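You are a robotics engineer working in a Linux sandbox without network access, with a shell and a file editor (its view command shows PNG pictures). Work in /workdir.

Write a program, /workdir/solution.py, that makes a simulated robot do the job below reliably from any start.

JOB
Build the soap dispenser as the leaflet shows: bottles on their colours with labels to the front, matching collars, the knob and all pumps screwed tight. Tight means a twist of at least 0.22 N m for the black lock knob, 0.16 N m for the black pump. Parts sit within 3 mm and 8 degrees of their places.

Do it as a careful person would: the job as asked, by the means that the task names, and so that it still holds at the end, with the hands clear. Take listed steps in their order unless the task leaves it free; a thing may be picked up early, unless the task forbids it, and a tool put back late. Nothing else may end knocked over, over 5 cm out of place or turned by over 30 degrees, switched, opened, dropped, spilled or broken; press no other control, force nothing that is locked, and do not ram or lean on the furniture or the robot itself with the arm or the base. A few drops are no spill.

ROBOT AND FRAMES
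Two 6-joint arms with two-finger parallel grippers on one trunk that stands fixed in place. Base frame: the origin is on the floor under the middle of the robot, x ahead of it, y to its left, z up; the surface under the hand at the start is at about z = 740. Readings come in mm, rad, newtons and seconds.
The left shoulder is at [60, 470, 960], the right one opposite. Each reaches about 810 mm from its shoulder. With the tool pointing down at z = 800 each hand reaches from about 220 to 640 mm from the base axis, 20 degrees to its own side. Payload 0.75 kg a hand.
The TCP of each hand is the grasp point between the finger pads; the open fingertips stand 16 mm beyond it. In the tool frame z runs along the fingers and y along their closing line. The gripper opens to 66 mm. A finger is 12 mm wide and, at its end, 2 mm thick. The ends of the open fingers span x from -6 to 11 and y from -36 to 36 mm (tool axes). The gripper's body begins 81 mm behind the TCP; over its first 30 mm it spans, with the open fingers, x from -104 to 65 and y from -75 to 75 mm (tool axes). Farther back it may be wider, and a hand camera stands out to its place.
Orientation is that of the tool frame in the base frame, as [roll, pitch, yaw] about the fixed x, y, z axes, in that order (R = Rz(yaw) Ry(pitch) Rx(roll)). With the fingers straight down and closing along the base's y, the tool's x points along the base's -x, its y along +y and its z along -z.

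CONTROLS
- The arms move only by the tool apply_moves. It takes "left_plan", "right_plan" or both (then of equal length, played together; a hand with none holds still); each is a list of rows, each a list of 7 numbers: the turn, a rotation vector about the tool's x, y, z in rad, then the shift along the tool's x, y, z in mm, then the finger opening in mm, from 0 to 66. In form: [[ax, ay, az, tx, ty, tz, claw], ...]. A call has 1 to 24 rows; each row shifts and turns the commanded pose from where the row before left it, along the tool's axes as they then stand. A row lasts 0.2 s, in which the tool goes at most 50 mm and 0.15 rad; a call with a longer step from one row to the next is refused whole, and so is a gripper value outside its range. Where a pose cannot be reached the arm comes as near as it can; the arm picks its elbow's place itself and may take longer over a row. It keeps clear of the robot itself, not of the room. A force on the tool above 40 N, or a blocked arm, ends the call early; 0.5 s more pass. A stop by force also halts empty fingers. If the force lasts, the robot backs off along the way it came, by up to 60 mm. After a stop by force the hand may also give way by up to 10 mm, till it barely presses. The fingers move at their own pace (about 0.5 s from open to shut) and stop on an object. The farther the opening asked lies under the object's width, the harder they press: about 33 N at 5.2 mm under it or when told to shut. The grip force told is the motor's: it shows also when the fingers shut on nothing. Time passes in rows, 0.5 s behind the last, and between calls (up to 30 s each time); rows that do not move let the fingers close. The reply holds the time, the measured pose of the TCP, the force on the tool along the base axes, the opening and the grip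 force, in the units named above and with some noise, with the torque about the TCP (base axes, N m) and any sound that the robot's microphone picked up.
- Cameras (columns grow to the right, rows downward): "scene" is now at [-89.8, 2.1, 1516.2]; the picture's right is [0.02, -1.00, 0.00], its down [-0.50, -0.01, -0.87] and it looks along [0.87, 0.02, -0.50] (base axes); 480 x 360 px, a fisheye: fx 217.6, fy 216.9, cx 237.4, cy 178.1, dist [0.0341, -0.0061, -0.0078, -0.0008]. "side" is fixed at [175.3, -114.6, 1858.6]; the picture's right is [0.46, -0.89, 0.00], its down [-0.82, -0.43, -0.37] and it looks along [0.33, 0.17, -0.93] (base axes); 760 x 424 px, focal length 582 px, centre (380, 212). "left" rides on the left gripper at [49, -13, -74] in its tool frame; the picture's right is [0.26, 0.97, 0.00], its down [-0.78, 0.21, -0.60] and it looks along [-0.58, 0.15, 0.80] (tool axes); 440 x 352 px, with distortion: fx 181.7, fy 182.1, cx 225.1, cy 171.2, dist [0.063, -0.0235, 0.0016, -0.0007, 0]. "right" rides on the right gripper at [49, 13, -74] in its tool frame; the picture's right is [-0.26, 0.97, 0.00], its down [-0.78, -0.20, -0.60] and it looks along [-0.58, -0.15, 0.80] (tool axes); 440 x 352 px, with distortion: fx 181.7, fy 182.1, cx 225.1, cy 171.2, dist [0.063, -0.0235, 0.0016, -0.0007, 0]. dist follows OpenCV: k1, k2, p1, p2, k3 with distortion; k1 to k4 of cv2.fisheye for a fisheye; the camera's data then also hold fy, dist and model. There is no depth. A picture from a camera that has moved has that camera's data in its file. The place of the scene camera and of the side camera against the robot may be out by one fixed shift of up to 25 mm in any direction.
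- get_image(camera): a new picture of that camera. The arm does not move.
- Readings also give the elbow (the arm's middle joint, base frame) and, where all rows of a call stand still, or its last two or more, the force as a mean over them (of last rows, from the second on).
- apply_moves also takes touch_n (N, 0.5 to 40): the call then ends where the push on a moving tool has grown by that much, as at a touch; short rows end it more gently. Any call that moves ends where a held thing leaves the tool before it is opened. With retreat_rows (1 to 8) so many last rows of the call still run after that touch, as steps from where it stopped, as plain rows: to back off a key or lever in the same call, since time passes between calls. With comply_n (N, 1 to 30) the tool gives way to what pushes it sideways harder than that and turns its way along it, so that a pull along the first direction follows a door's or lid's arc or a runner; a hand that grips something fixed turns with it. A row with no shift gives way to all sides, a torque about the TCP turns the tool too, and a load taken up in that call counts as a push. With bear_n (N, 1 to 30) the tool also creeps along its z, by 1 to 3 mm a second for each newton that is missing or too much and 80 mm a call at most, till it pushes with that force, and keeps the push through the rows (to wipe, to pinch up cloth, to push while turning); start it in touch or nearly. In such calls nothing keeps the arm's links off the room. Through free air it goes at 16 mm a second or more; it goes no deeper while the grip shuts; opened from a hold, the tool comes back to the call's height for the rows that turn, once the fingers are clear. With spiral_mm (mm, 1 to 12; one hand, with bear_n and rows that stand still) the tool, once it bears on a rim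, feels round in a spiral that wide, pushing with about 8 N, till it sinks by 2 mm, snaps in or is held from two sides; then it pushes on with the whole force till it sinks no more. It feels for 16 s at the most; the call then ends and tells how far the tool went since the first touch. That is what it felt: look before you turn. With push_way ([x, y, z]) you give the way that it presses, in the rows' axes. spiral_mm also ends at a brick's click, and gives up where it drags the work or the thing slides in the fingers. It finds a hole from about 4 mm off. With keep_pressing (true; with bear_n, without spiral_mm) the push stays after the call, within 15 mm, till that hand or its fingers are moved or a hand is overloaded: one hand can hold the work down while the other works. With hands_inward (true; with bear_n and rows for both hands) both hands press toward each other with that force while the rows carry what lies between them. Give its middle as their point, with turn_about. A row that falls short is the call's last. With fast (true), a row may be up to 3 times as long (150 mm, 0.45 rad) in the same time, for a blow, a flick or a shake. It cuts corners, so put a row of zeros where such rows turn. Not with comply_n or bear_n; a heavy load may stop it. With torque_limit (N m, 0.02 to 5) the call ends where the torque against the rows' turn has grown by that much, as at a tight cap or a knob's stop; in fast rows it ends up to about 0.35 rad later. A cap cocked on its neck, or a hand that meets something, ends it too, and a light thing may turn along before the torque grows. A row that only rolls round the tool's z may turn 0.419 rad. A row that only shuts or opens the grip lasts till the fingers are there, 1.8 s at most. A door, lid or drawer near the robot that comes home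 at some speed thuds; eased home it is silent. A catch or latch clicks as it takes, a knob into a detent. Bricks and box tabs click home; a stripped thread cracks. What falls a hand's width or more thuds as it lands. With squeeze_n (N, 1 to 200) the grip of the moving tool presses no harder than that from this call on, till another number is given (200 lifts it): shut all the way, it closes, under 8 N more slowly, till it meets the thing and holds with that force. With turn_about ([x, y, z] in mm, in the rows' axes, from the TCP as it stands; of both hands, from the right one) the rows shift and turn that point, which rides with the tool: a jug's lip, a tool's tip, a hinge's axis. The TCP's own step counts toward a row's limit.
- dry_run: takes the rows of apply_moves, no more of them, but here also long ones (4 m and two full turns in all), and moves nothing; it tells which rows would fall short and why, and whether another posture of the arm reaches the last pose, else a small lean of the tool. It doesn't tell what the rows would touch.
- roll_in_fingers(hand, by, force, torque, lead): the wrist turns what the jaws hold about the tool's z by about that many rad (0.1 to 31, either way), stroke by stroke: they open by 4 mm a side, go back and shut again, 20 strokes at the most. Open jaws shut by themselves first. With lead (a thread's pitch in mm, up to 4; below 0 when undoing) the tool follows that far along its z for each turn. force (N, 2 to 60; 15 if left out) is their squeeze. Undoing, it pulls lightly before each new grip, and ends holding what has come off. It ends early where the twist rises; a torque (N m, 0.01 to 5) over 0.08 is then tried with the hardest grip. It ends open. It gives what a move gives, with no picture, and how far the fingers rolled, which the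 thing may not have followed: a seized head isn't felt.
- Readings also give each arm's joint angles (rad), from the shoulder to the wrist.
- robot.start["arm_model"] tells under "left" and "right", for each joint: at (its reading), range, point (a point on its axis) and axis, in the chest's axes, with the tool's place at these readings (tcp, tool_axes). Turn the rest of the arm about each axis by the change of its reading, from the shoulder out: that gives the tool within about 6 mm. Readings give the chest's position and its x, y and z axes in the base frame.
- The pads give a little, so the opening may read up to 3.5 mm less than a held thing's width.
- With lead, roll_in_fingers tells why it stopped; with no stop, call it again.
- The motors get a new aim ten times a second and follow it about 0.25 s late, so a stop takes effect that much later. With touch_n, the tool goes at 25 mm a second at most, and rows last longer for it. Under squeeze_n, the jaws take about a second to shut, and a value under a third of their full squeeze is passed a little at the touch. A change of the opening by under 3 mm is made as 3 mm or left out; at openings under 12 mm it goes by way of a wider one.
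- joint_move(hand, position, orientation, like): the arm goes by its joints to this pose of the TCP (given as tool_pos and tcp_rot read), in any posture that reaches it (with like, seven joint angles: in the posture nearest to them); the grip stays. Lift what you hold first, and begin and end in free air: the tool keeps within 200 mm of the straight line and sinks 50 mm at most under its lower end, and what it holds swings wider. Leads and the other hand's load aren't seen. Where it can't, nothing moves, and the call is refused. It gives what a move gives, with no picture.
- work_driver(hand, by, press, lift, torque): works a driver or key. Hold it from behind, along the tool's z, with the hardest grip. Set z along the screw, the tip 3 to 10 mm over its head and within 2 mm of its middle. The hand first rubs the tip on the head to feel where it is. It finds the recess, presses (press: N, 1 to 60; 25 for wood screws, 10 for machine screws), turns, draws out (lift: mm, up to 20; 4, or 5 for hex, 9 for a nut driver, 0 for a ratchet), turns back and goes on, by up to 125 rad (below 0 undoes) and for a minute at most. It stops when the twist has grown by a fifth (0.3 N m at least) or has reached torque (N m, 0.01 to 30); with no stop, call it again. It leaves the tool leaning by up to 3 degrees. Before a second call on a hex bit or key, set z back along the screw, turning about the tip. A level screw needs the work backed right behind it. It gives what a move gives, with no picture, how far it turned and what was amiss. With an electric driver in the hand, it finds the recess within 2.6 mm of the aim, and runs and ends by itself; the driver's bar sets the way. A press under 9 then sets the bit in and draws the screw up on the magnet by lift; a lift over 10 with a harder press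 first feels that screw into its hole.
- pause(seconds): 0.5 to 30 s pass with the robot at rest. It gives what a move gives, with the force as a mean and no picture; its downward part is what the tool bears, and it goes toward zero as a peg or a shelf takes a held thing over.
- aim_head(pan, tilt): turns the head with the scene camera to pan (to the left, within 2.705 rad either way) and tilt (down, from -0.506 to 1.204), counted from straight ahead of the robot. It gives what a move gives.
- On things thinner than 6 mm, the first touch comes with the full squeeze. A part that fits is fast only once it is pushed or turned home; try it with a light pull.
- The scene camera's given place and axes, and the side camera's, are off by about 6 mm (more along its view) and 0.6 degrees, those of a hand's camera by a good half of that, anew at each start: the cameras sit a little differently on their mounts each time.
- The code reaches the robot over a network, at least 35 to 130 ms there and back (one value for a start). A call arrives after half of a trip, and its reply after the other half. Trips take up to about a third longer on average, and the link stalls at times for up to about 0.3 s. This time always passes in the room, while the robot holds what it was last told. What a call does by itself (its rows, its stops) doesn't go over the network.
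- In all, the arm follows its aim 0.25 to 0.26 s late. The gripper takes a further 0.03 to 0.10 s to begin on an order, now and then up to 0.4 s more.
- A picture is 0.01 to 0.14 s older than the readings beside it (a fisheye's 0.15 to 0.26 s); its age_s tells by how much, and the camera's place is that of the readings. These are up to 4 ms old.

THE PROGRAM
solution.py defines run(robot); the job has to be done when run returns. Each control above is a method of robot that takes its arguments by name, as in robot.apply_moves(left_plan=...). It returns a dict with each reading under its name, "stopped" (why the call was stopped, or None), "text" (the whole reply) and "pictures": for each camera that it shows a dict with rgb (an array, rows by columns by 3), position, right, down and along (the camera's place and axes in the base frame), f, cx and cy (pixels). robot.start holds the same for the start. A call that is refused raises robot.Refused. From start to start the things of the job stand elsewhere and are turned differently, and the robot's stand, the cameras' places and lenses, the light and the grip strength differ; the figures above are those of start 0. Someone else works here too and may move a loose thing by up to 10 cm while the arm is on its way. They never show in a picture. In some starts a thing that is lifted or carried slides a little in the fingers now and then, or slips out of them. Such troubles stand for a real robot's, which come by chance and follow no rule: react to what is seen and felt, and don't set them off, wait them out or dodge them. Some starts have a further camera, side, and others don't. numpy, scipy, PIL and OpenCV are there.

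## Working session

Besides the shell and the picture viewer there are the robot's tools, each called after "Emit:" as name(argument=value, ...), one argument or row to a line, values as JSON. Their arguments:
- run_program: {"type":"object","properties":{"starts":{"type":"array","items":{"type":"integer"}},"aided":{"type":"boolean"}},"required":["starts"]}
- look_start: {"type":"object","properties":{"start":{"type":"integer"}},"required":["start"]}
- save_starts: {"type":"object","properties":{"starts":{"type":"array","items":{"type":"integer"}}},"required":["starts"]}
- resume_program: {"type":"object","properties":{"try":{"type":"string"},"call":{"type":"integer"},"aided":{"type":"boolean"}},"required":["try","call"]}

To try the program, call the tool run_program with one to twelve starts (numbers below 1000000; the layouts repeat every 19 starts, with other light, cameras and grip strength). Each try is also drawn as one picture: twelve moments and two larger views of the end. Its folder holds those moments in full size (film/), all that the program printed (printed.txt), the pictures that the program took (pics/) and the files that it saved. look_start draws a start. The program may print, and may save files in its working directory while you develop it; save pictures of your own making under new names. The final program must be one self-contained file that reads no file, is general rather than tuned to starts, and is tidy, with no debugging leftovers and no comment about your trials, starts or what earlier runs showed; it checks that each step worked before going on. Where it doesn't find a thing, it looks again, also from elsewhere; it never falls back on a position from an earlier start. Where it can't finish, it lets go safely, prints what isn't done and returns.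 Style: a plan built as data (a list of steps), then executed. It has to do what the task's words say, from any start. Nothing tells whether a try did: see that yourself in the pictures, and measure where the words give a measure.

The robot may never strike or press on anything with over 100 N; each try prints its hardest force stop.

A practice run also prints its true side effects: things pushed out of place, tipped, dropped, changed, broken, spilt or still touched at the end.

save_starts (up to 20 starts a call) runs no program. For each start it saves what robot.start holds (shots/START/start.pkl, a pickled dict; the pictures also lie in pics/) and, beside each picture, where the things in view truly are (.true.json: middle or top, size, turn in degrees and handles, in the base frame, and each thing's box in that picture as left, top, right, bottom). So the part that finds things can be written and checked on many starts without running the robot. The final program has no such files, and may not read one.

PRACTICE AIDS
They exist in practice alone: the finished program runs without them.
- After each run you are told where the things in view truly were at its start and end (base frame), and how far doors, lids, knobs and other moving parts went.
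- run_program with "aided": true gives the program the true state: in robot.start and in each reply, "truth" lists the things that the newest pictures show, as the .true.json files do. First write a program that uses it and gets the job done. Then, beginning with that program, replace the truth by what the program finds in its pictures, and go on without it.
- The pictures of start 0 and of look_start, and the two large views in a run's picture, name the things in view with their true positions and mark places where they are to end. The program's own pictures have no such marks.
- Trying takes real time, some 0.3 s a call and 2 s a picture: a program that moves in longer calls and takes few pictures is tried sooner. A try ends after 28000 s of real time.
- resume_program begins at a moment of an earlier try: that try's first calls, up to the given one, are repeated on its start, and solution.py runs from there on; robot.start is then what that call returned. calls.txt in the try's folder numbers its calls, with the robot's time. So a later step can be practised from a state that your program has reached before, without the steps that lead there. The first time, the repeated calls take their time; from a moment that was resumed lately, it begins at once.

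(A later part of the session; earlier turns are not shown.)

```bash
cd /workdir && cat src/30_shapes.py src/40_belief.py
```

```text
# ---------------------------------------------------------------- shapes (mm, each in its own frame)

TABLE = 740.0
COLOURS = ("orange", "green", "blue")
TINTS = (*COLOURS, "black", "white", "wood", "metal", "shade")
METAL = TINTS.index("metal")
POCKET_X = {"orange": -85.0, "green": 0.0, "blue": 85.0}
POCKET_Y, POST_Y = -16.0, 40.0
FLOOR, WALL_TOP, SHOULDERS, PLATE_TOP, NECK_TOP, STUD_TOP = 10.0, 24.0, 110.0, 114.0, 137.0, 128.0
RACK_HOLES, RACK_TOP, REST_TOP = (-74.0, 0.0, 74.0), 108.0, 14.0


class Solid:
    """A box or an upright rod. Holes are (x, y, radius); a traced solid's outline is sought in pictures."""

    def __init__(self, tint, x, y, z, is_rod=False, bevel=0.0, holes=(), traced=True, pitch=0.0):
        spans = np.array([x, y, z], float)
        self.tint, self.is_rod, self.bevel, self.traced = tint, is_rod, bevel, traced
        self.half = (spans[:, 1] - spans[:, 0]) / 2
        self.frame = frame(rx(pitch), spans.mean(1))
        self.holes = [(np.array(hole[:2]) - spans.mean(1)[:2], hole[2]) for hole in holes]

    def rim(self, corners, height, facing):
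        """Edges round a prism: both ends, and the normals of the two faces that meet there."""
        corners = np.c_[corners, np.zeros(len(corners))]
        ends = np.roll(corners, -1, 0)
        sides = facing * unit(np.cross(ends - corners, UP))
        edges = [(a + up * height * UP, b + up * height * UP, n, up * UP)
                 for up in (-1, 1) for a, b, n in zip(corners, ends, sides)]
        if facing > 0 and height > 0.5:
            edges += [(a - height * UP, a + height * UP, n, m) for a, n, m in zip(corners, sides, np.roll(sides, 1, 0))]
        return edges

    def edge_samples(self):
        """Rows of point, tangent, two face normals and bevel."""
        core = self.half - self.bevel
        corners = circle(core[0]) if self.is_rod else np.array([[1, 1], [-1, 1], [-1, -1], [1, -1]]) * core[:2]
        edges = [(*edge, self.bevel) for edge in self.rim(corners, core[2], 1)]
        for centre, radius in self.holes:
            edges += [(*edge, 0.0) for edge in self.rim(centre + circle(radius), self.half[2], -1)]
        R, rows = self.frame[:3, :3], []
        for a, b, first, second, bevel in edges:
            count = int(np.clip(norm(b - a) / 2.5, 1, 10 if self.is_rod else 50))
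            rows += [[*apply(self.frame, a + (b - a) * (k + 0.5) / count), *R @ (b - a) / count,
                      *R @ first, *R @ second, bevel] for k in range(count)]
        return np.array(rows)

    def skin(self):
        """Points on the solid's sides."""
        levels = np.linspace(-self.half[2], self.half[2], int(self.half[2] / 8) + 2)
        if self.is_rod:
            ring = circle(self.half[0], 10 if self.half[0] > 4 else 3)
        else:
            xs, ys = (np.linspace(-half, half, int(half / 9) + 2) for half in self.half[:2])
            ring = [(x, y) for x in xs for y in ys if x in xs[[0, -1]] or y in ys[[0, -1]]]
        return apply(self.frame, [(*point, z) for point in ring for z in levels])


def circle(radius, count=40):
    angles = np.arange(count) * 2 * np.pi / count
    return radius * np.c_[np.cos(angles), np.sin(angles)]


def about(middle, half):
    return middle - half, middle + half


def rod(tint, radius, z, at=(0, 0), **more):
    return Solid(tint, about(at[0], radius), about(at[1], radius), z, is_rod=True, **more)


class Shape:
    def __init__(self, solids):
        self.solids, self.tints = solids, np.array([TINTS.index(solid.tint or "metal") for solid in solids])
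        traced = [(k, solid.edge_samples()) for k, solid in enumerate(solids) if solid.traced]
        self.edges = np.vstack([rows for _, rows in traced] or [np.zeros((0, 13))])
        self.owner = np.array([k for k, rows in traced for _ in rows], int)
        self.skin = np.vstack([solid.skin() for solid in solids if solid.half.min() > 0.5])

    def outline(self, eye):
        """The edge samples that form outlines as seen from eye: points, tangents, outward ways, solids."""
        sight = eye - self.edges[:, :3]
        chosen = (np.sum(self.edges[:, 6:9] * sight, 1) > 0) != (np.sum(self.edges[:, 9:12] * sight, 1) > 0)
        edges = self.edges[chosen]
        outward = unit(np.cross(edges[:, 3:6], sight[chosen]))
        outward *= np.sign(np.sum(outward * (edges[:, 6:9] + edges[:, 9:12]), 1))[:, None]
        return edges[:, :3] + edges[:, 12:] * outward, edges[:, 3:6], outward, self.owner[chosen]


def faced(tint, x, y, z, side_tint=None, **more):
    """A solid of which only the top face is traced."""
    return [Solid(side_tint, x, y, (z[0], z[1] - 0.1), traced=False, **more), Solid(tint, x, y, (z[1] - 0.1, z[1]), **more)]


def stand_shape():
    solids = [Solid("metal", (-130, 130), (-55, 55), (0, FLOOR), traced=False),
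              rod("metal", 7, (FLOOR, SHOULDERS), (0, POST_Y), traced=False),
              rod("metal", 4, (SHOULDERS, STUD_TOP), (0, POST_Y), traced=False)]
    for colour, x in POCKET_X.items():
        solids.append(Solid(colour, about(x, 23.2), about(POCKET_Y, 23.2), (FLOOR, FLOOR + 0.4)))
        for side in (-28.25, 28.25):
            solids += faced("metal", about(x + side, 1.5), about(POCKET_Y, 29.75), (FLOOR, WALL_TOP), "metal")
            solids += faced("metal", about(x, 29.75), about(POCKET_Y + side, 1.5), (FLOOR, WALL_TOP), "metal")
    return Shape(solids)


def bottle_shape(colour, *label):
    return Shape([Solid(colour, (-26, 26), (-26, 26), (0, 100), bevel=3.2),
                  rod(colour, 11.8, (100, 127), bevel=0.8), rod("shade", 9.75, (127, 127.1)), *label])


SHAPES = {
    "stand": stand_shape(),
    "plate": Shape(faced("metal", (-119.6, 119.6), (-26.7, 26.7), (0, 4), holes=[(x, 0, 13.2) for x in POCKET_X.values()])
                   + faced("metal", (-15.9, 15.9), (26.7, 69.8), (0, 4), holes=[(0, POST_Y - POCKET_Y, 5)])),
    "rest": Shape([Solid("wood", about(x, 8), (-35, 35), (0, REST_TOP - 0.5), traced=False) for x in (-52, 52)]),
    "knob": Shape([rod("black", 14, (0, 18.2), bevel=2.2)]),
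    "pump": Shape([rod("black", 16.4, (-0.2, 18.8), bevel=2.2), rod("black", 11.5, (32.7, 44), bevel=1.2),
                   Solid("black", (-4.2, 4.2), (-34, 0), (36.5, 43), bevel=1.5), rod("metal", 4.5, (18, 32), traced=False),
                   rod("white", 5.5, (-23, 0)), rod("white", 2.5, (-94, -23))]),
    "rack": Shape([Solid("wood", (-110, 110), (-22, 22), (96, RACK_TOP), bevel=1.0),
                   Solid("wood", (-110, 110), (-35, 35), (0, 8.5), bevel=1.5),
                   Solid("wood", (-110, -102), (-22, 22), (8, 96)), Solid("wood", (102, 110), (-22, 22), (8, 96))]),
    "leaflet": Shape([Solid("white", (-210, 210), about(-29, 1), about(132.5, 148.5), pitch=-0.47),
                      Solid("white", (-200, 200), (-20, 96), (0, 100), traced=False)]),
    "room": Shape([Solid("black", (-300, 180), (-620, 620), (770, 828), traced=False)]),
    **{f"{colour} bottle": bottle_shape(colour) for colour in COLOURS},
    **{f"{colour} collar": Shape(faced(colour, (-19.7, 19.7), (-19.7, 19.7), (0, 9), is_rod=True, holes=[(0, 0, 12.5)]))
       for colour in COLOURS},
}
LABELLED = {f"{colour} bottle": bottle_shape(colour, Solid("white", (-20, 20), (-26.3, -26), (28, 84.5))) for colour in COLOURS}


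class Scenery:
    """The solids of the known things at their places, for casting rays and measuring clearance."""

    def __init__(self, things):
        things = [thing for thing in things if thing.known]
        self.solids = [solid for thing in things for solid in thing.shape.solids]
        self.frames = np.vstack([thing.pose() @ [solid.frame for solid in thing.shape.solids] for thing in things])
        self.half = np.array([solid.half for solid in self.solids])
        self.is_rod = np.array([solid.is_rod for solid in self.solids])
        self.tints = np.concatenate([*(thing.shape.tints for thing in things), [METAL]])
        counts = np.cumsum([0] + [len(thing.shape.solids) for thing in things])
        self.first = dict(zip(things, counts))

    def first_hits(self, eye, targets):
        """For the ray from eye through each target, the index of the solid that it meets first (or -1) and how far off."""
        ways, nearest, hits = unit(targets - eye), np.full(len(targets), np.inf), np.full(len(targets), -1)
        for k, solid in enumerate(self.solids):
            R, centre = self.frames[k, :3, :3], self.frames[k, :3, 3]
            near = np.flatnonzero(norm(centre - eye) ** 2 - np.maximum(ways @ (centre - eye), 0) ** 2 < solid.half @ solid.half)
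            if not len(near):
                continue
            origin, way, half = (eye - centre) @ R, ways[near] @ R + 1e-12, solid.half - 0.3 * solid.bevel
            low, high = (-np.sign(way) * half - origin) / way, (np.sign(way) * half - origin) / way
            enter, leave = low.max(1), high.min(1)
            if solid.is_rod:
                a, b = np.sum(way[:, :2] ** 2, 1), way[:, :2] @ origin[:2]
                root = np.sqrt(np.maximum(b * b - a * (origin[:2] @ origin[:2] - half[0] ** 2), 0))
                enter, leave = np.maximum(enter, (-b - root) / a), np.minimum(leave, (-b + root) / a)
            met = (enter < leave) & (enter > 0) & (enter < nearest[near])
            for middle, radius in solid.holes:
                met &= np.max([norm(origin[:2] + way[:, :2] * t[:, None] - middle) for t in (enter, leave)], 0) > radius
            nearest[near[met]], hits[near[met]] = enter[met], k
        return hits, nearest

    def gaps(self, points, radii=0.0, cap=30.0, floor=TABLE):
        """How far balls are from the nearest solid or the table, up to cap."""
        radii = np.broadcast_to(radii, points.shape[:-1]).ravel()
        flat = points.reshape(-1, 3)
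        gaps = np.minimum(flat[:, 2] - floor - radii, cap)
        low, high = (flat - radii[:, None]).min(0), (flat + radii[:, None]).max(0)
        extent = np.einsum("kij,kj->ki", np.abs(self.frames[:, :3, :3]), self.half) + cap
        centres = self.frames[:, :3, 3]
        for k in np.flatnonzero(np.all((centres - extent < high) & (centres + extent > low), 1) & (self.half.min(1) > 0.5)):
            near = np.flatnonzero(flat[:, 2] - radii < centres[k, 2] + extent[k, 2])
            beyond = np.abs((flat[near] - centres[k]) @ self.frames[k, :3, :3])
            if self.is_rod[k]:
                beyond[:, 0], beyond[:, 1] = np.hypot(beyond[:, 0], beyond[:, 1]), -1e3
            beyond -= self.half[k]
            gaps[near] = np.minimum(gaps[near], norm(np.maximum(beyond, 0)) + np.minimum(beyond.max(1), 0) - radii[near])
        return gaps.reshape(points.shape[:-1])

# ---------------------------------------------------------------- what is known, and how well

# Doubts about a pose: turns about, then shifts along, the axes of what carries it.
SURE = np.zeros(6)
STANDING = np.array([0.001, 0.001, 0.15, 8.0, 8.0, 0.2])
LYING = np.array([0.15, 0.15, 0.15, 8.0, 8.0, 3.0])
SEATED = np.array([0.006, 0.006, 0.012, 0.4, 0.4, 0.2])
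PERCHED = np.array([0.03, 0.03, 0.2, 1.5, 1.5, 2.0])
GRIPPED = np.array([0.03, 0.08, 0.04, 2.0, 0.7, 2.0])
JOSTLED = np.array([0.0, 0.0, 0.005, 0.7, 0.7, 0.0])
JOINT_DOUBT = np.radians([1.5, 1.0, 1.0, 2.5, 2.0, 2.5])
POSTURE_DOUBT = np.radians([0.07, 0.07, 0.07, 0.12, 0.12, 0.12])
HAND_CAMERA_DOUBT = np.array([0.006, 0.006, 0.006, 6.0, 4.0, 7.0])
SCENE_CAMERA_DOUBT = np.array([0.011, 0.011, 0.011, 15.0, 15.0, 17.0])


class Belief:
    """Corrections to the joints, the cameras and the things' poses, with their joint covariance."""

    def __init__(self):
        self.state, self.spread = np.zeros(0), np.zeros((0, 0))

    def add(self, doubt):
        part = slice(len(self.state), len(self.state) + len(doubt))
        self.state, self.spread = np.pad(self.state, (0, len(doubt))), np.pad(self.spread, (0, len(doubt)))
        self.fade(part, 0.0, doubt)
        return part

    def saved(self):
        return self.state.copy(), self.spread.copy()

    def restore(self, saved):
        self.state, self.spread = saved[0].copy(), saved[1].copy()

    def fade(self, part, keep, doubt):
        """Keeps a share of a part's corrections and adds fresh doubt."""
        self.state[part] *= keep
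        self.spread[part, :] *= keep
        self.spread[:, part] *= keep
        self.spread[part, part] += np.diag(np.square(doubt))


class Calibration:
    """An arm's true frame: the read joints with a lasting offset and one that changes with the posture."""

    def __init__(self, belief, side, read_joints):
        self.belief, self.side, self.read_joints = belief, side, read_joints
        self.lasting, self.passing = belief.add(JOINT_DOUBT), belief.add(POSTURE_DOUBT)
        self.posture = np.zeros(6)

    def offsets(self):
        return self.belief.state[self.lasting] + self.belief.state[self.passing]

    def note_posture(self):
        keep = np.exp(-norm(self.read_joints() - self.posture) / 1.2)
        self.belief.fade(self.passing, keep, POSTURE_DOUBT * np.sqrt(1 - keep ** 2))
        self.posture = self.read_joints()

    def place(self):
        """The pose, and its twist for each correction."""
        pose, axes, points = arm_frames(self.side, self.read_joints() + self.offsets())
        twists = np.zeros((6, len(self.belief.state)))
        twists[:, self.lasting] = twists[:, self.passing] = np.c_[axes, np.cross(points, axes)].T
        return pose, twists


class Thing:
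    """Something with a pose, carried by the table (None), another thing or an arm's calibration."""

    def __init__(self, belief, kind):
        self.belief, self.kind, self.shape, self.part = belief, kind, SHAPES.get(kind), belief.add(SURE)
        self.carrier, self.pivot, self.rest, self.known = None, np.eye(4), np.eye(4), False
        self.slack, self.fixed, self.astray, self.votes = SURE, False, False, np.zeros(4)

    def put(self, pose, doubt, carrier=None):
        local = inverse(carrier.place()[0]) @ pose if carrier else pose
        self.pivot = frame(p=(0, 0, 0) if isinstance(carrier, Calibration) and self.shape else local[:3, 3])
        self.carrier, self.rest, self.known = carrier, inverse(self.pivot) @ local, True
        self.slack, self.astray = doubt, False
        self.belief.fade(self.part, 0.0, doubt)

    def doubt(self, more):
        self.belief.fade(self.part, 1.0, more)

    def place(self):
        base, twists = self.carrier.place() if self.carrier else (np.eye(4), np.zeros((6, len(self.belief.state))))
        moved = base @ self.pivot @ nudge(self.belief.state[self.part])
        axes = base[:3, :3].T
        twists[:, self.part] = np.r_[np.c_[axes, np.cross(moved[:3, 3], axes)], np.c_[0 * axes, axes]].T
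        return moved @ self.rest, twists

    def pose(self):
        return self.place()[0]


class Camera(Thing):
    def __init__(self, belief):
        super().__init__(belief, "camera")
        self.greys, self.mounted, self.last_open_view = [], False, None

    def mount(self, picture, doubt, hand=None):
        axes = Rotation.from_matrix(np.transpose([picture[name] for name in ("right", "down", "along")])).as_matrix()
        self.put(frame(axes, picture["position"]), doubt, hand)
```

```bash
cd /workdir && cat src/50_vision.py src/55_search.py
```

```text
# ---------------------------------------------------------------- pictures

# Of two tints that meet at an outline, the earlier one tells what to look for.
ORDER = {tint: rank for rank, tint in enumerate(("shade", *TINTS[:-1], None))}
CONTRASTS = np.array([[1, 0, -1], [-0.8, 1.6, -0.8], [-1, 0, 1], [-0.4] * 3, [0.4] * 3, [1, 0, -1], [0.33] * 3, [-0.4] * 3])
BLEED = np.array([0.3, 0.3, 0.3, 0.22, 0.0, 0.1, 0.0, 0.3])  # pixels that a tint loses to its surroundings
# A finger at y > 0 with the jaws shut: its straight outlines (ends and outward way), and its two convex parts.
FINGER_EDGES = np.array([[[8.3, 2.5, 14.63], [13.4, 12.69, -9.99], [1, 1, 0]], [[5.35, 0, 16.26], [-1.77, -0.18, 15.81], [0, 0, 1]],
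                         [[-4.0, 0.51, 9.69], [-16.95, 4.15, -25.93], [-1, 0, 0]]])
FINGER_PARTS = [np.array(part) + [0.5, 0, -0.8] for part in (
    [[7.5, 0, 17], [7.6, 2, 17], [-2.5, 0, 17], [-2.5, 2, 17], [19, 5, -36], [18.6, 24, -36], [-27, 7, -52], [-27, 28, -52]],
    [[15, 4, -24], [15, 19, -24], [26, 6, -42], [26, 29, -42], [27, 7, -52], [27, 30, -52], [-27, 7, -52], [-27, 30, -52],
     [-27, 8, -80], [-27, 30, -80], [15, 8, -68], [15, 30, -68]])]


def ramp(value, low, high):
    return np.clip((value - low) / (high - low), 0, 1)


class Outline:
    """Outline samples of one thing, in its frame, each with the tint that marks it and that tint's side."""

    def __init__(self, thing, points, tangents, outward, tints, signs):
        self.thing, self.points, self.tangents, self.outward = thing, points, tangents, outward
        self.tints, self.signs = tints, signs

    def __len__(self):
        return len(self.points)

    def only(self, chosen):
        return Outline(self.thing, *(a[chosen] for a in (self.points, self.tangents, self.outward, self.tints, self.signs)))


class View:
    """A picture and the camera that took it."""

    def __init__(self, picture, camera, hand=None, opening=OPEN):
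        self.lens, self.camera, self.hand, self.opening = picture, camera, hand, opening
        self.height, self.width = picture["rgb"].shape[:2]
        self.refresh()
        rgb = cv2.GaussianBlur(picture["rgb"].astype(np.float32), (0, 0), 0.6)
        self.mask_fingers()
        rgb /= self.table_colour(rgb)
        light = rgb.mean(2)
        self.light, self.contrast = light + 0.15, np.einsum("hwc,kc->khw", rgb, CONTRASTS).astype(np.float32)
        red, green, blue = np.moveaxis(rgb, 2, 0) / (light + 0.1)
        level = np.log(light + 0.05)
        self.likeness = np.array([
            ramp(red - blue, 0.2, 0.7) * ramp(red - green, 0.15, 0.45),
            ramp(green - np.maximum(red, blue), 0.06, 0.3), ramp(blue - red, 0.12, 0.5),
            ramp(light, 0.8, 0.45) * ramp(np.ptp(rgb, axis=2), 0.25, 0.15), ramp(light, 1.0, 1.35),
            ramp(red - blue, 0.2, 0.5) * ramp(red - green, 0.5, 0.38), 4 * level, -2 * level], np.float32)

    def refresh(self):
        self.pose, self.twists = self.camera.place()
        self.eye = self.pose[:3, 3]

    def project(self, points):
        return self.through_lens((points - self.eye) @ self.pose[:3, :3])

    def through_lens(self, local):
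        flat = local[..., :2] / np.maximum(local[..., 2:], 0.5)
        k, square = self.lens["dist"], np.sum(flat ** 2, -1, keepdims=True)
        if self.lens["model"] == "fisheye":
            angle = np.arctan(np.sqrt(square))
            flat = flat * angle / np.sqrt(square + 1e-12) * np.polyval([*k[3::-1], 1], angle ** 2)
        else:
            skew = np.array([k[3], k[2]])
            flat = flat * (np.polyval([k[4], k[1], k[0], 1], np.minimum(square, 3)) + 2 * np.clip(flat, -2, 2) @ skew[:, None]) \
                + np.minimum(square, 3) * skew
        return flat * [self.lens["f"], self.lens["fy"]] + [self.lens["cx"], self.lens["cy"]]

    def on_level(self, pixels, z):
        """Where the rays of pixels meet a level plane."""
        matrix = np.array([[self.lens["f"], 0, self.lens["cx"]], [0, self.lens["fy"], self.lens["cy"]], [0, 0, 1]])
        undistort = cv2.fisheye.undistortPoints if self.lens["model"] == "fisheye" else cv2.undistortPoints
        flat = undistort(np.asarray(pixels, float).reshape(-1, 1, 2), matrix, np.array(self.lens["dist"], float))[:, 0]
        rays = np.c_[flat, np.ones(len(flat))] @ self.pose[:3, :3].T
        return self.eye + rays * (z - self.eye[2]) / np.minimum(rays[:, 2:], -1e-3)

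    def mask_fingers(self):
        hidden = np.zeros((self.height, self.width), np.uint8)
        for side in (-1, 1) if self.hand else ():
            for part in FINGER_PARTS:
                corners = (part + [0, self.opening / 2, 0]) * [1, side, 1]
                lines = corners[:, None, None] + (corners[None, :, None] - corners[:, None, None]) * np.linspace(0, 0.5, 5)[:, None]
                pixels = self.project(apply(self.hand.place()[0], lines.reshape(-1, 3)))
                cv2.fillConvexPoly(hidden, cv2.convexHull(np.clip(pixels, -2000, 2000).astype(np.int32)), 1)
        self.clear = 1 - cv2.dilate(hidden, np.ones((5, 5), np.uint8))
        self.clear[[0, 1, -2, -1], :] = self.clear[:, [0, 1, -2, -1]] = 0

    def table_colour(self, rgb):
        """The camera's colour of the bare table, from its pictures so far."""
        spots = np.mgrid[220:700:12, -550:550:12, TABLE:TABLE + 1].reshape(3, -1).T
        pixels = self.project(spots)
        seen = self.pick(rgb, pixels[self.pick(self.clear, pixels) > 0])
        if len(seen) > 300 and self.eye[2] > TABLE + 270:
            self.camera.greys.append(np.median(seen, 0))
        return np.median(self.camera.greys or [np.median(rgb, (0, 1))], 0).astype(np.float32)

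    def pick(self, image, pixels, layers=None):
        u = np.clip(pixels[..., 0] + 0.5, 0, self.width - 1).astype(int)
        v = np.clip(pixels[..., 1] + 0.5, 0, self.height - 1).astype(int)
        return image[v, u] if layers is None else image[layers, v, u]

    def blend(self, images, layers, pixels):
        corner = np.floor(pixels)
        u, v = np.moveaxis(pixels - corner, -1, 0)
        return sum(weight * self.pick(images, corner + step, layers) for step, weight in
                   (((0, 0), (1 - u) * (1 - v)), ((1, 0), u * (1 - v)), ((0, 1), (1 - u) * v), ((1, 1), u * v)))

    def image_of(self, outline, pose):
        """The samples' places in the room and the picture, their normals, lengths and the pixels in a mm."""
        points = apply(pose, outline.points)
        pixels = self.project(points)
        along = self.project(apply(pose, outline.points + 0.1 * outline.tangents)) - pixels
        across = self.project(apply(pose, outline.points + 0.1 * outline.outward)) - pixels
        normals = unit(along[:, ::-1] * [1, -1])
        scale = 10 * np.sum(normals * across, 1)
        return points, pixels, normals * np.sign(scale)[:, None], 10 * norm(along), np.abs(scale) + 1e-6

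    def bare_outline(self, thing, pose, spacing):
        """A thing's outline, spacing pixels apart, as if nothing hid it; and the solid of each sample."""
        points, tangents, outward, owner = thing.shape.outline(apply(inverse(pose), self.eye))
        outline = Outline(thing, points, tangents, outward, thing.shape.tints[owner], np.ones(len(points)))
        chosen = np.diff(np.cumsum(self.image_of(outline, pose)[3]) // spacing, prepend=-1) > 0
        return outline.only(chosen), owner[chosen]

    def trace(self, thing, scenery):
        """The part of a thing's outline that this picture should show."""
        pose = thing.pose()
        outline, owner = self.bare_outline(thing, pose, 2.0)
        points, pixels, normals, _, scale = self.image_of(outline, pose)
        shown = np.all([self.pick(self.clear, pixels + k * normals) > 0 for k in (-1.5, 1.5)], 0)
        shown &= (points - self.eye) @ self.pose[:3, 2] > 25
        outline, owner, points, step = outline.only(shown), owner[shown], points[shown], np.maximum(1.2, 1.5 / scale[shown])
        outward = outline.outward @ pose[:3, :3].T
        depth = np.minimum(step, np.array([solid.half.min() for solid in thing.shape.solids])[owner])
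        beside = np.r_[points - depth[:, None] * outward, points + step[:, None] * outward]
        inside, outside = scenery.first_hits(self.eye, beside)[0].reshape(2, -1)
        ranks, tints = np.array([ORDER[solid.tint] for solid in scenery.solids] + [ORDER[None]]), scenery.tints
        own = ranks[inside] < ranks[outside]
        outline.tints, outline.signs = np.where(own, tints[inside], tints[outside]), np.where(own, 1, -1)
        return outline.only((inside == scenery.first[thing] + owner) & (ranks[inside] != ranks[outside]))

    def finger_outline(self):
        rows = [[*(a + (b - a) * share + [0, self.opening / 2, 0]) * [1, side, 1], *(b - a) * [1, side, 1] / 10, *out * [1, side, 1]]
                for side in (-1, 1) for a, b, out in FINGER_EDGES for share in np.linspace(0, 1, 14)]
        points, tangents, outward = np.hsplit(np.array(rows), 3)
        return Outline(self.hand, points, tangents, unit(outward), np.full(len(rows), TINTS.index("black")), np.ones(len(rows)))

    def agreement(self, tints, signs, pixels, across):
        """From -1 to 1: how well the tints on both sides of pixels match an outline there."""
        step = self.pick(self.likeness, pixels - across, tints) - self.pick(self.likeness, pixels + across, tints)
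        step = np.clip(np.where(tints == METAL, np.abs(step), signs * step), -1, 1)
        return np.where(self.pick(self.clear, pixels) > 0, step, 0.2)

    def edges_near(self, outline, pixels, normals, reach):
        """How far along its normal each sample's edge lies, and how plain that edge is."""
        offsets = np.arange(-reach - 1.5, reach + 1.6, 0.5)
        probes = pixels[:, None] + normals[:, None] * offsets[:, None]
        profile = self.blend(self.contrast, outline.tints[:, None], probes)
        step = (profile[:, :-4] - profile[:, 4:]) / self.pick(self.light, pixels)[:, None]
        step = np.where(outline.tints[:, None] == METAL, np.abs(step), outline.signs[:, None] * step)
        left, middle, right = step[:, :-2], step[:, 1:-1], step[:, 2:]
        peaks = middle * ((middle >= left) & (middle > right))
        best = np.argmax(peaks * np.exp(-0.5 * (offsets[3:-3] / (reach + 0.5)) ** 2), 1)[:, None]
        left, middle, right, peak = (np.take_along_axis(a, best, 1)[:, 0] for a in (left, middle, right, peaks))
        found = offsets[3:-3][best[:, 0]] + 0.25 * np.clip((right - left) / np.maximum(2 * middle - left - right, 1e-6), -1, 1)
        return found + outline.signs * BLEED[outline.tints], ramp(peak, 0.04, 0.16)

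    def slopes(self, outline):
        """The samples in the picture, and how their pixels move with each correction."""
        pose, twists = outline.thing.place()
        points, pixels, normals, _, scale = self.image_of(outline, pose)
        gradient = np.stack([self.project(points + 0.1 * axis) - pixels for axis in np.eye(3)], -1) * 10
        return pixels, normals, scale, np.concatenate([np.cross(points[:, None], gradient), gradient], -1) @ (twists - self.twists)

    def align(self, outlines, belief):
        """Tries shifts along the most doubtful ways and moves the belief to the one that matches best."""
        pixels, normals, _, slopes = (np.concatenate(a) for a in zip(*map(self.slopes, outlines)))
        some = slice(None, None, len(pixels) // 250 + 1)
        tints, signs = (np.concatenate([getattr(o, name) for o in outlines])[some] for name in ("tints", "signs"))
        pixels, normals, slopes = pixels[some], normals[some], slopes[some]
        flat = slopes.reshape(-1, slopes.shape[-1])
        variances, ways = np.linalg.eigh(flat @ belief.spread @ flat.T)
        sizes = np.sqrt(np.maximum(variances[-3:], 1e-9) / len(pixels))
        if sizes[-1] < 1.0:
            return
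        modes = belief.spread @ flat.T @ ways[:, -3:] / np.sqrt(np.maximum(variances[-3:], 1e-9))
        gap = max(2.0, sizes.prod() ** (1 / 3) / 3.5)
        trials = np.stack(np.meshgrid(*[np.arange(-(3.5 * s // gap), 3.5 * s // gap + 1) * gap / s for s in sizes]), -1).reshape(-1, 3)
        moved = pixels + np.einsum("nik,tk->tni", slopes @ modes, trials)
        scores = self.agreement(tints, signs, moved, gap * normals).mean(1) - 0.006 * np.sum(trials ** 2, 1)
        belief.state += modes @ trials[np.argmax(scores)]
        self.refresh()

    def refine(self, outlines, belief, prior, reaches):
        """Draws the outlines onto the edges; gives the new covariance."""
        for reach in reaches:
            information, pull = 0, 0
            for outline in outlines:
                pixels, normals, scale, slopes = self.slopes(outline)
                found, plain = self.edges_near(outline, pixels, normals, reach)
                noise = np.hypot(0.35, 0.25 * scale) * np.where(outline.tints == METAL, 2, 1)
                weights = plain / (1 + (found / (0.3 * reach + 0.5 * noise)) ** 2)
                weights /= noise ** 2 * max(1, plain.sum() / 12)
                slopes = np.einsum("ni,nik->nk", normals, slopes)
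                information = information + slopes.T @ (weights[:, None] * slopes)
                pull = pull + slopes.T @ (weights * (found + slopes @ (belief.state - prior)))
            spread = np.linalg.solve(np.eye(len(prior)) + belief.spread @ information, belief.spread)
            belief.state = prior + spread @ pull
            self.refresh()
        return (spread + spread.T) / 2

    def match(self, outline):
        """The share of an outline that lies on edges of the right tint."""
        _, pixels, normals, _, scale = self.image_of(outline, outline.thing.place()[0])
        found, plain = self.edges_near(outline, pixels, normals, 2.5)
        tinted = ramp(self.agreement(outline.tints, outline.signs, pixels, np.maximum(1.5, 1.5 * scale)[:, None] * normals), 0.02, 0.2)
        return np.mean(plain * tinted * (np.abs(found) < 1.2 + 0.5 * scale))


def fit(view, sought, things, belief, least=0.45):
    """Fits things to a picture. Gives the match and the outline's size of each that the picture should show."""
    def outlines():
        scenery = Scenery(things)
        return [outline for outline in (view.trace(thing, scenery) for thing in sought) if len(outline) >= 8]

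    view.refresh()
    prior, shown = belief.state.copy(), outlines()
    if shown:
        view.align(shown, belief)
        view.refine(outlines() or shown, belief, prior, (6, 4, 3))
        shown = outlines()
    good = [outline for outline in shown if view.match(outline) > least]
    if good:
        belief.spread = view.refine(good, belief, prior, (3, 2, 2))
    else:
        belief.state = prior
        view.refresh()
    return {outline.thing: (view.match(outline), len(outline)) for outline in shown}


def quality(seen):
    return sum(match * size ** 0.5 for match, size in seen.values()) / (sum(size ** 0.5 for _, size in seen.values()) + 2)


def refit(view, seen, sought, things, belief, start, doubts, gain):
    """Fits again from start with more doubt, and keeps that only where it matches clearly better."""
    kept = belief.saved()
    belief.restore(start)
    for part, doubt in doubts:
        belief.fade(part, 1.0, doubt)
    again = fit(view, sought, things, belief)
    if quality(again) > max(0.55, quality({thing: seen[thing] for thing in sought if thing in seen}) + gain):
        return {**{thing: seen[thing] for thing in seen if thing not in sought}, **again}
    belief.restore(kept)
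    view.refresh()
    return seen


def observe(view, things, belief):
    """Fits the known things to a picture, allowing for a camera or single things that are farther off than believed."""
    sought = [thing for thing in things if thing.known and len(thing.shape.edges) and not (view.hand and thing.kind == "leaflet")]
    start = belief.saved()
    seen = fit(view, sought, things, belief)
    if view.hand and seen and quality(seen) < 0.65:
        doubts = [(view.hand.lasting, 0.4 * JOINT_DOUBT)] + [(thing.part, 0.3 * thing.slack) for thing in seen]
        seen = refit(view, seen, sought, things, belief, start, doubts, 0.1)
    for thing in sought:
        family = [other for other in sought if thing in (other, other.carrier)]
        for scale in (1, 3.5):
            shown = {other: seen[other] for other in family if other in seen}
            if sum(size for _, size in shown.values()) > 20 and quality(shown) < 0.5:
                doubts = [(thing.part, scale * thing.slack * [1, 1, 1, 1, 1, 1 / scale])]
                seen = refit(view, seen, family, things, belief, belief.saved(), doubts, 0.2)
    return seen


def fit_mount(view, belief):
    """Finds where the hand's camera sits from the open fingers in its picture."""
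    prior, fingers = belief.state.copy(), view.finger_outline()
    view.clear[:] = 1
    for _ in range(3):
        view.align([fingers], belief)
        spread = view.refine([fingers], belief, prior, (8, 6, 4, 3, 2))
        found = view.match(fingers) > 0.85
        if found:
            break
    belief.state, belief.spread = (belief.state, spread) if found else (prior, belief.spread)
    view.refresh()
    view.mask_fingers()
    return found


# ---------------------------------------------------------------- finding things anywhere in a picture

WORK_AREA = np.array([[150.0, -760.0], [860.0, 680.0]])
LABEL_POINTS = np.mgrid[-15:16:6, -26.3:-26, 34:80:9].reshape(3, -1).T


class Lookout:
    """How to seek a kind of thing: the tint at a mark on it, the size of a search cell, the ways it may rest, the merit asked."""

    def __init__(self, tint, mark, cell, rests, least, doubt=STANDING):
        self.tint, self.mark, self.cell = TINTS.index(tint), np.array(mark, float), cell
        self.rests, self.least, self.doubt = rests, least, doubt


def headings(count, span=2 * np.pi, first=0.0, height=0.0, tilt=np.eye(3)):
    return [frame(rz(first + span * k / count) @ tilt, (0, 0, TABLE + height)) for k in range(count)]


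LYING_PUMPS = [rest for roll in (0.37, 2.77) for rest in headings(24, height=16.4, tilt=ry(np.pi / 2) @ rz(roll))]
LOOKOUTS = {
    "leaflet": Lookout("white", (0, -29, 132), 80, headings(11, 1.4, -2.2), 0.4, STANDING * [1, 1, 1, 2, 2, 1]),
    "rack": Lookout("wood", (0, 0, RACK_TOP), 50, headings(20, np.pi), 0.6),
    "stand": Lookout("green", (0, POCKET_Y, FLOOR), 40, headings(48), 0.55),
    "plate": Lookout("metal", (42, 0, 4), 50, headings(48, height=REST_TOP), 0.68),
    "knob": Lookout("black", (0, 0, 12), 30, headings(1), 0.85),
    "pump": Lookout("black", (0, 0, 9), 30, LYING_PUMPS, 0.68, LYING),
    **{f"{colour} bottle": Lookout(colour, (0, 0, 80), 40, headings(7, np.pi / 2), 0.55) for colour in COLOURS},
    **{f"{colour} collar": Lookout(colour, (0, 0, 9), 30, headings(1), 0.52) for colour in COLOURS},
}


def search_cells(view, lookout, scenery, near):
    """Middles of the cells in which the picture shows the tint of a mark and no known thing explains it."""
    level = apply(lookout.rests[0], lookout.mark)[2]
    likeness = view.likeness[lookout.tint]
    if lookout.tint == METAL:
        likeness = likeness - cv2.blur(likeness, (31, 31))
    pixels = np.argwhere((likeness > 0.25) & (view.clear > 0))[:, ::-1]
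    if not len(pixels):
        return []
    points = view.on_level(pixels[::len(pixels) // 6000 + 1], level)
    points = points[np.all((points[:, :2] > WORK_AREA[0]) & (points[:, :2] < WORK_AREA[1]), 1)]
    if near is not None:
        points = points[norm(points[:, :2] - near[:2]) < 190]
    hits, depths = scenery.first_hits(view.eye, points)
    points = points[(hits < 0) | ((scenery.tints[hits] != lookout.tint) & (depths > norm(points - view.eye)))]
    cells, counts = np.unique(np.round(points[:, :2] / lookout.cell), axis=0, return_counts=True)
    return [np.r_[cells[k] * lookout.cell, level] for k in np.argsort(-counts)[:60] if counts[k] > 1]


def best_shift(view, thing, pose, mark, reach):
    """The level shift of a pose at which its outline agrees best with the picture: agreement and new pose."""
    spot = apply(pose, mark)
    pixel = view.project(spot)
    rate = max(np.sqrt(abs(np.linalg.det(view.project(spot + np.eye(3)[:2]) - pixel))), 0.05)
    step = max(reach / 4, 1 / rate)
    outline, _ = view.bare_outline(thing, pose, max(1.5, rate * norm(np.ptp(thing.shape.skin, axis=0)) / 25))
    _, pixels, normals, _, _ = view.image_of(outline, pose)
    offsets = np.arange(-np.ceil(reach / step), np.ceil(reach / step) + 1) * step
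    shifts = np.stack(np.meshgrid(offsets, offsets, [0]), -1).reshape(-1, 3)
    moved = pixels + (view.project(spot + shifts) - pixel)[:, None]
    scores = view.agreement(outline.tints, outline.signs, moved, max(1.2, 0.8 * step * rate) * normals).mean(1)
    return scores.max(), shifted(pose, shifts[np.argmax(scores)])


def guesses_on_table(view, thing, scenery, near):
    """Poses that a loose thing may have: agreement, pose, doubt and carrier."""
    lookout = LOOKOUTS[thing.kind]
    poses = [shifted(rest, (cell - apply(rest, lookout.mark)) * [1, 1, 0])
             for cell in search_cells(view, lookout, scenery, near) for rest in lookout.rests]
    return [(*best_shift(view, thing, pose, lookout.mark, lookout.cell / 2), lookout.doubt, None) for pose in poses]


def guesses_in_rack(view, thing, rack):
    poses = [rack.pose() @ frame(rz(angle), (x, 0, RACK_TOP)) for x in RACK_HOLES for angle in np.arange(16) * np.pi / 8]
    return [(*best_shift(view, thing, pose, (0, 0, 25), 2.0), PERCHED, rack) for pose in poses]


def try_guess(view, probe, things, belief, pose, doubt, carrier):
    """Fits a guess to the picture and takes it back; gives its merit and its fitted pose."""
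    saved = belief.saved()
    probe.put(pose, doubt, carrier)
    prior, merit = belief.state.copy(), 0.0
    for reaches in ((5, 4, 3), (3, 2), ()):
        outline = view.trace(probe, Scenery([*things, probe]))
        if len(outline) < 8:
            break
        if reaches:
            view.refine([outline], belief, prior, reaches)
        else:
            whole = len(view.bare_outline(probe, probe.pose(), 2.0)[0])
            merit = view.match(outline) * min(1.0, len(outline) / (0.6 * whole)) ** 0.5
    pose = probe.pose()
    belief.restore(saved)
    view.refresh()
    return merit, pose


def search(view, thing, things, belief, near=None):
    """Seeks a thing all over a picture, or near a place, and puts it where it is found."""
    probe, things = copy.copy(thing), [other for other in things if other is not thing and not other.astray]
    probe.shape, scenery = SHAPES[thing.kind], Scenery(things)
    guesses = guesses_on_table(view, probe, scenery, near)
    for rack in things:
        if thing.kind == "pump" and rack.kind == "rack" and rack.known:
            guesses += guesses_in_rack(view, probe, rack)
    tried, best = [], (LOOKOUTS[thing.kind].least, None)
    for agreement, pose, doubt, carrier in sorted(guesses, key=lambda guess: -guess[0])[:150]:
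        skin = apply(pose, probe.shape.skin)
        if agreement < 0.15 or len(tried) == 8:
            break
        if any(norm(skin - other).max() < 14 for other in tried):
            continue
        if scenery.gaps(skin[skin[:, 2] > pose[2, 3] + 6] if carrier else skin, floor=0).min() > -6:
            tried.append(skin)
            merit, fitted = try_guess(view, probe, things, belief, pose, doubt, carrier)
            if merit > best[0]:
                best = merit, (fitted, doubt, carrier)
    if best[1]:
        thing.put(*best[1])
        thing.shape, thing.votes = probe.shape, np.zeros(4)
    return bool(best[1])


def label_votes(view, bottle, scenery):
    """For each of a bottle's four faces: above 0 where the picture shows paper, below 0 where it shows none."""
    votes, own = np.zeros(4), scenery.first[bottle] + np.arange(len(bottle.shape.solids))
    for k in range(4):
        face = bottle.pose() @ frame(rz(k * np.pi / 2))
        points = apply(face, LABEL_POINTS)
        pixels = view.project(points)
        shown = (view.pick(view.clear, pixels) > 0) & np.isin(scenery.first_hits(view.eye, points)[0], own)
        facing = unit(view.eye - points.mean(0)) @ -face[:3, 1]
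        if facing > 0.15 and shown.sum() > 8:
            bare = np.mean(view.pick(view.likeness[bottle.shape.tints[0]], pixels[shown]) > 0.6)
            votes[k] = (1 - 2 * bare) * min(1.0, shown.mean() * cv2.contourArea(cv2.convexHull(pixels.astype(np.float32))) / 40)
    return votes


def note_label(view, bottle, scenery):
    """Once the label's face is seen, or the three others are, the bottle's frame is turned to have it in front."""
    bottle.votes = np.clip(bottle.votes + label_votes(view, bottle, scenery), -1.5, 1.5)
    face = int(np.argmax(bottle.votes))
    if bottle.votes[face] > 0.6 or (np.sort(bottle.votes)[2] < -0.6 < bottle.votes[face]):
        bottle.rest, bottle.votes = bottle.rest @ frame(rz(face * np.pi / 2)), np.roll(bottle.votes, -face)
        bottle.shape = LABELLED[bottle.kind]
```

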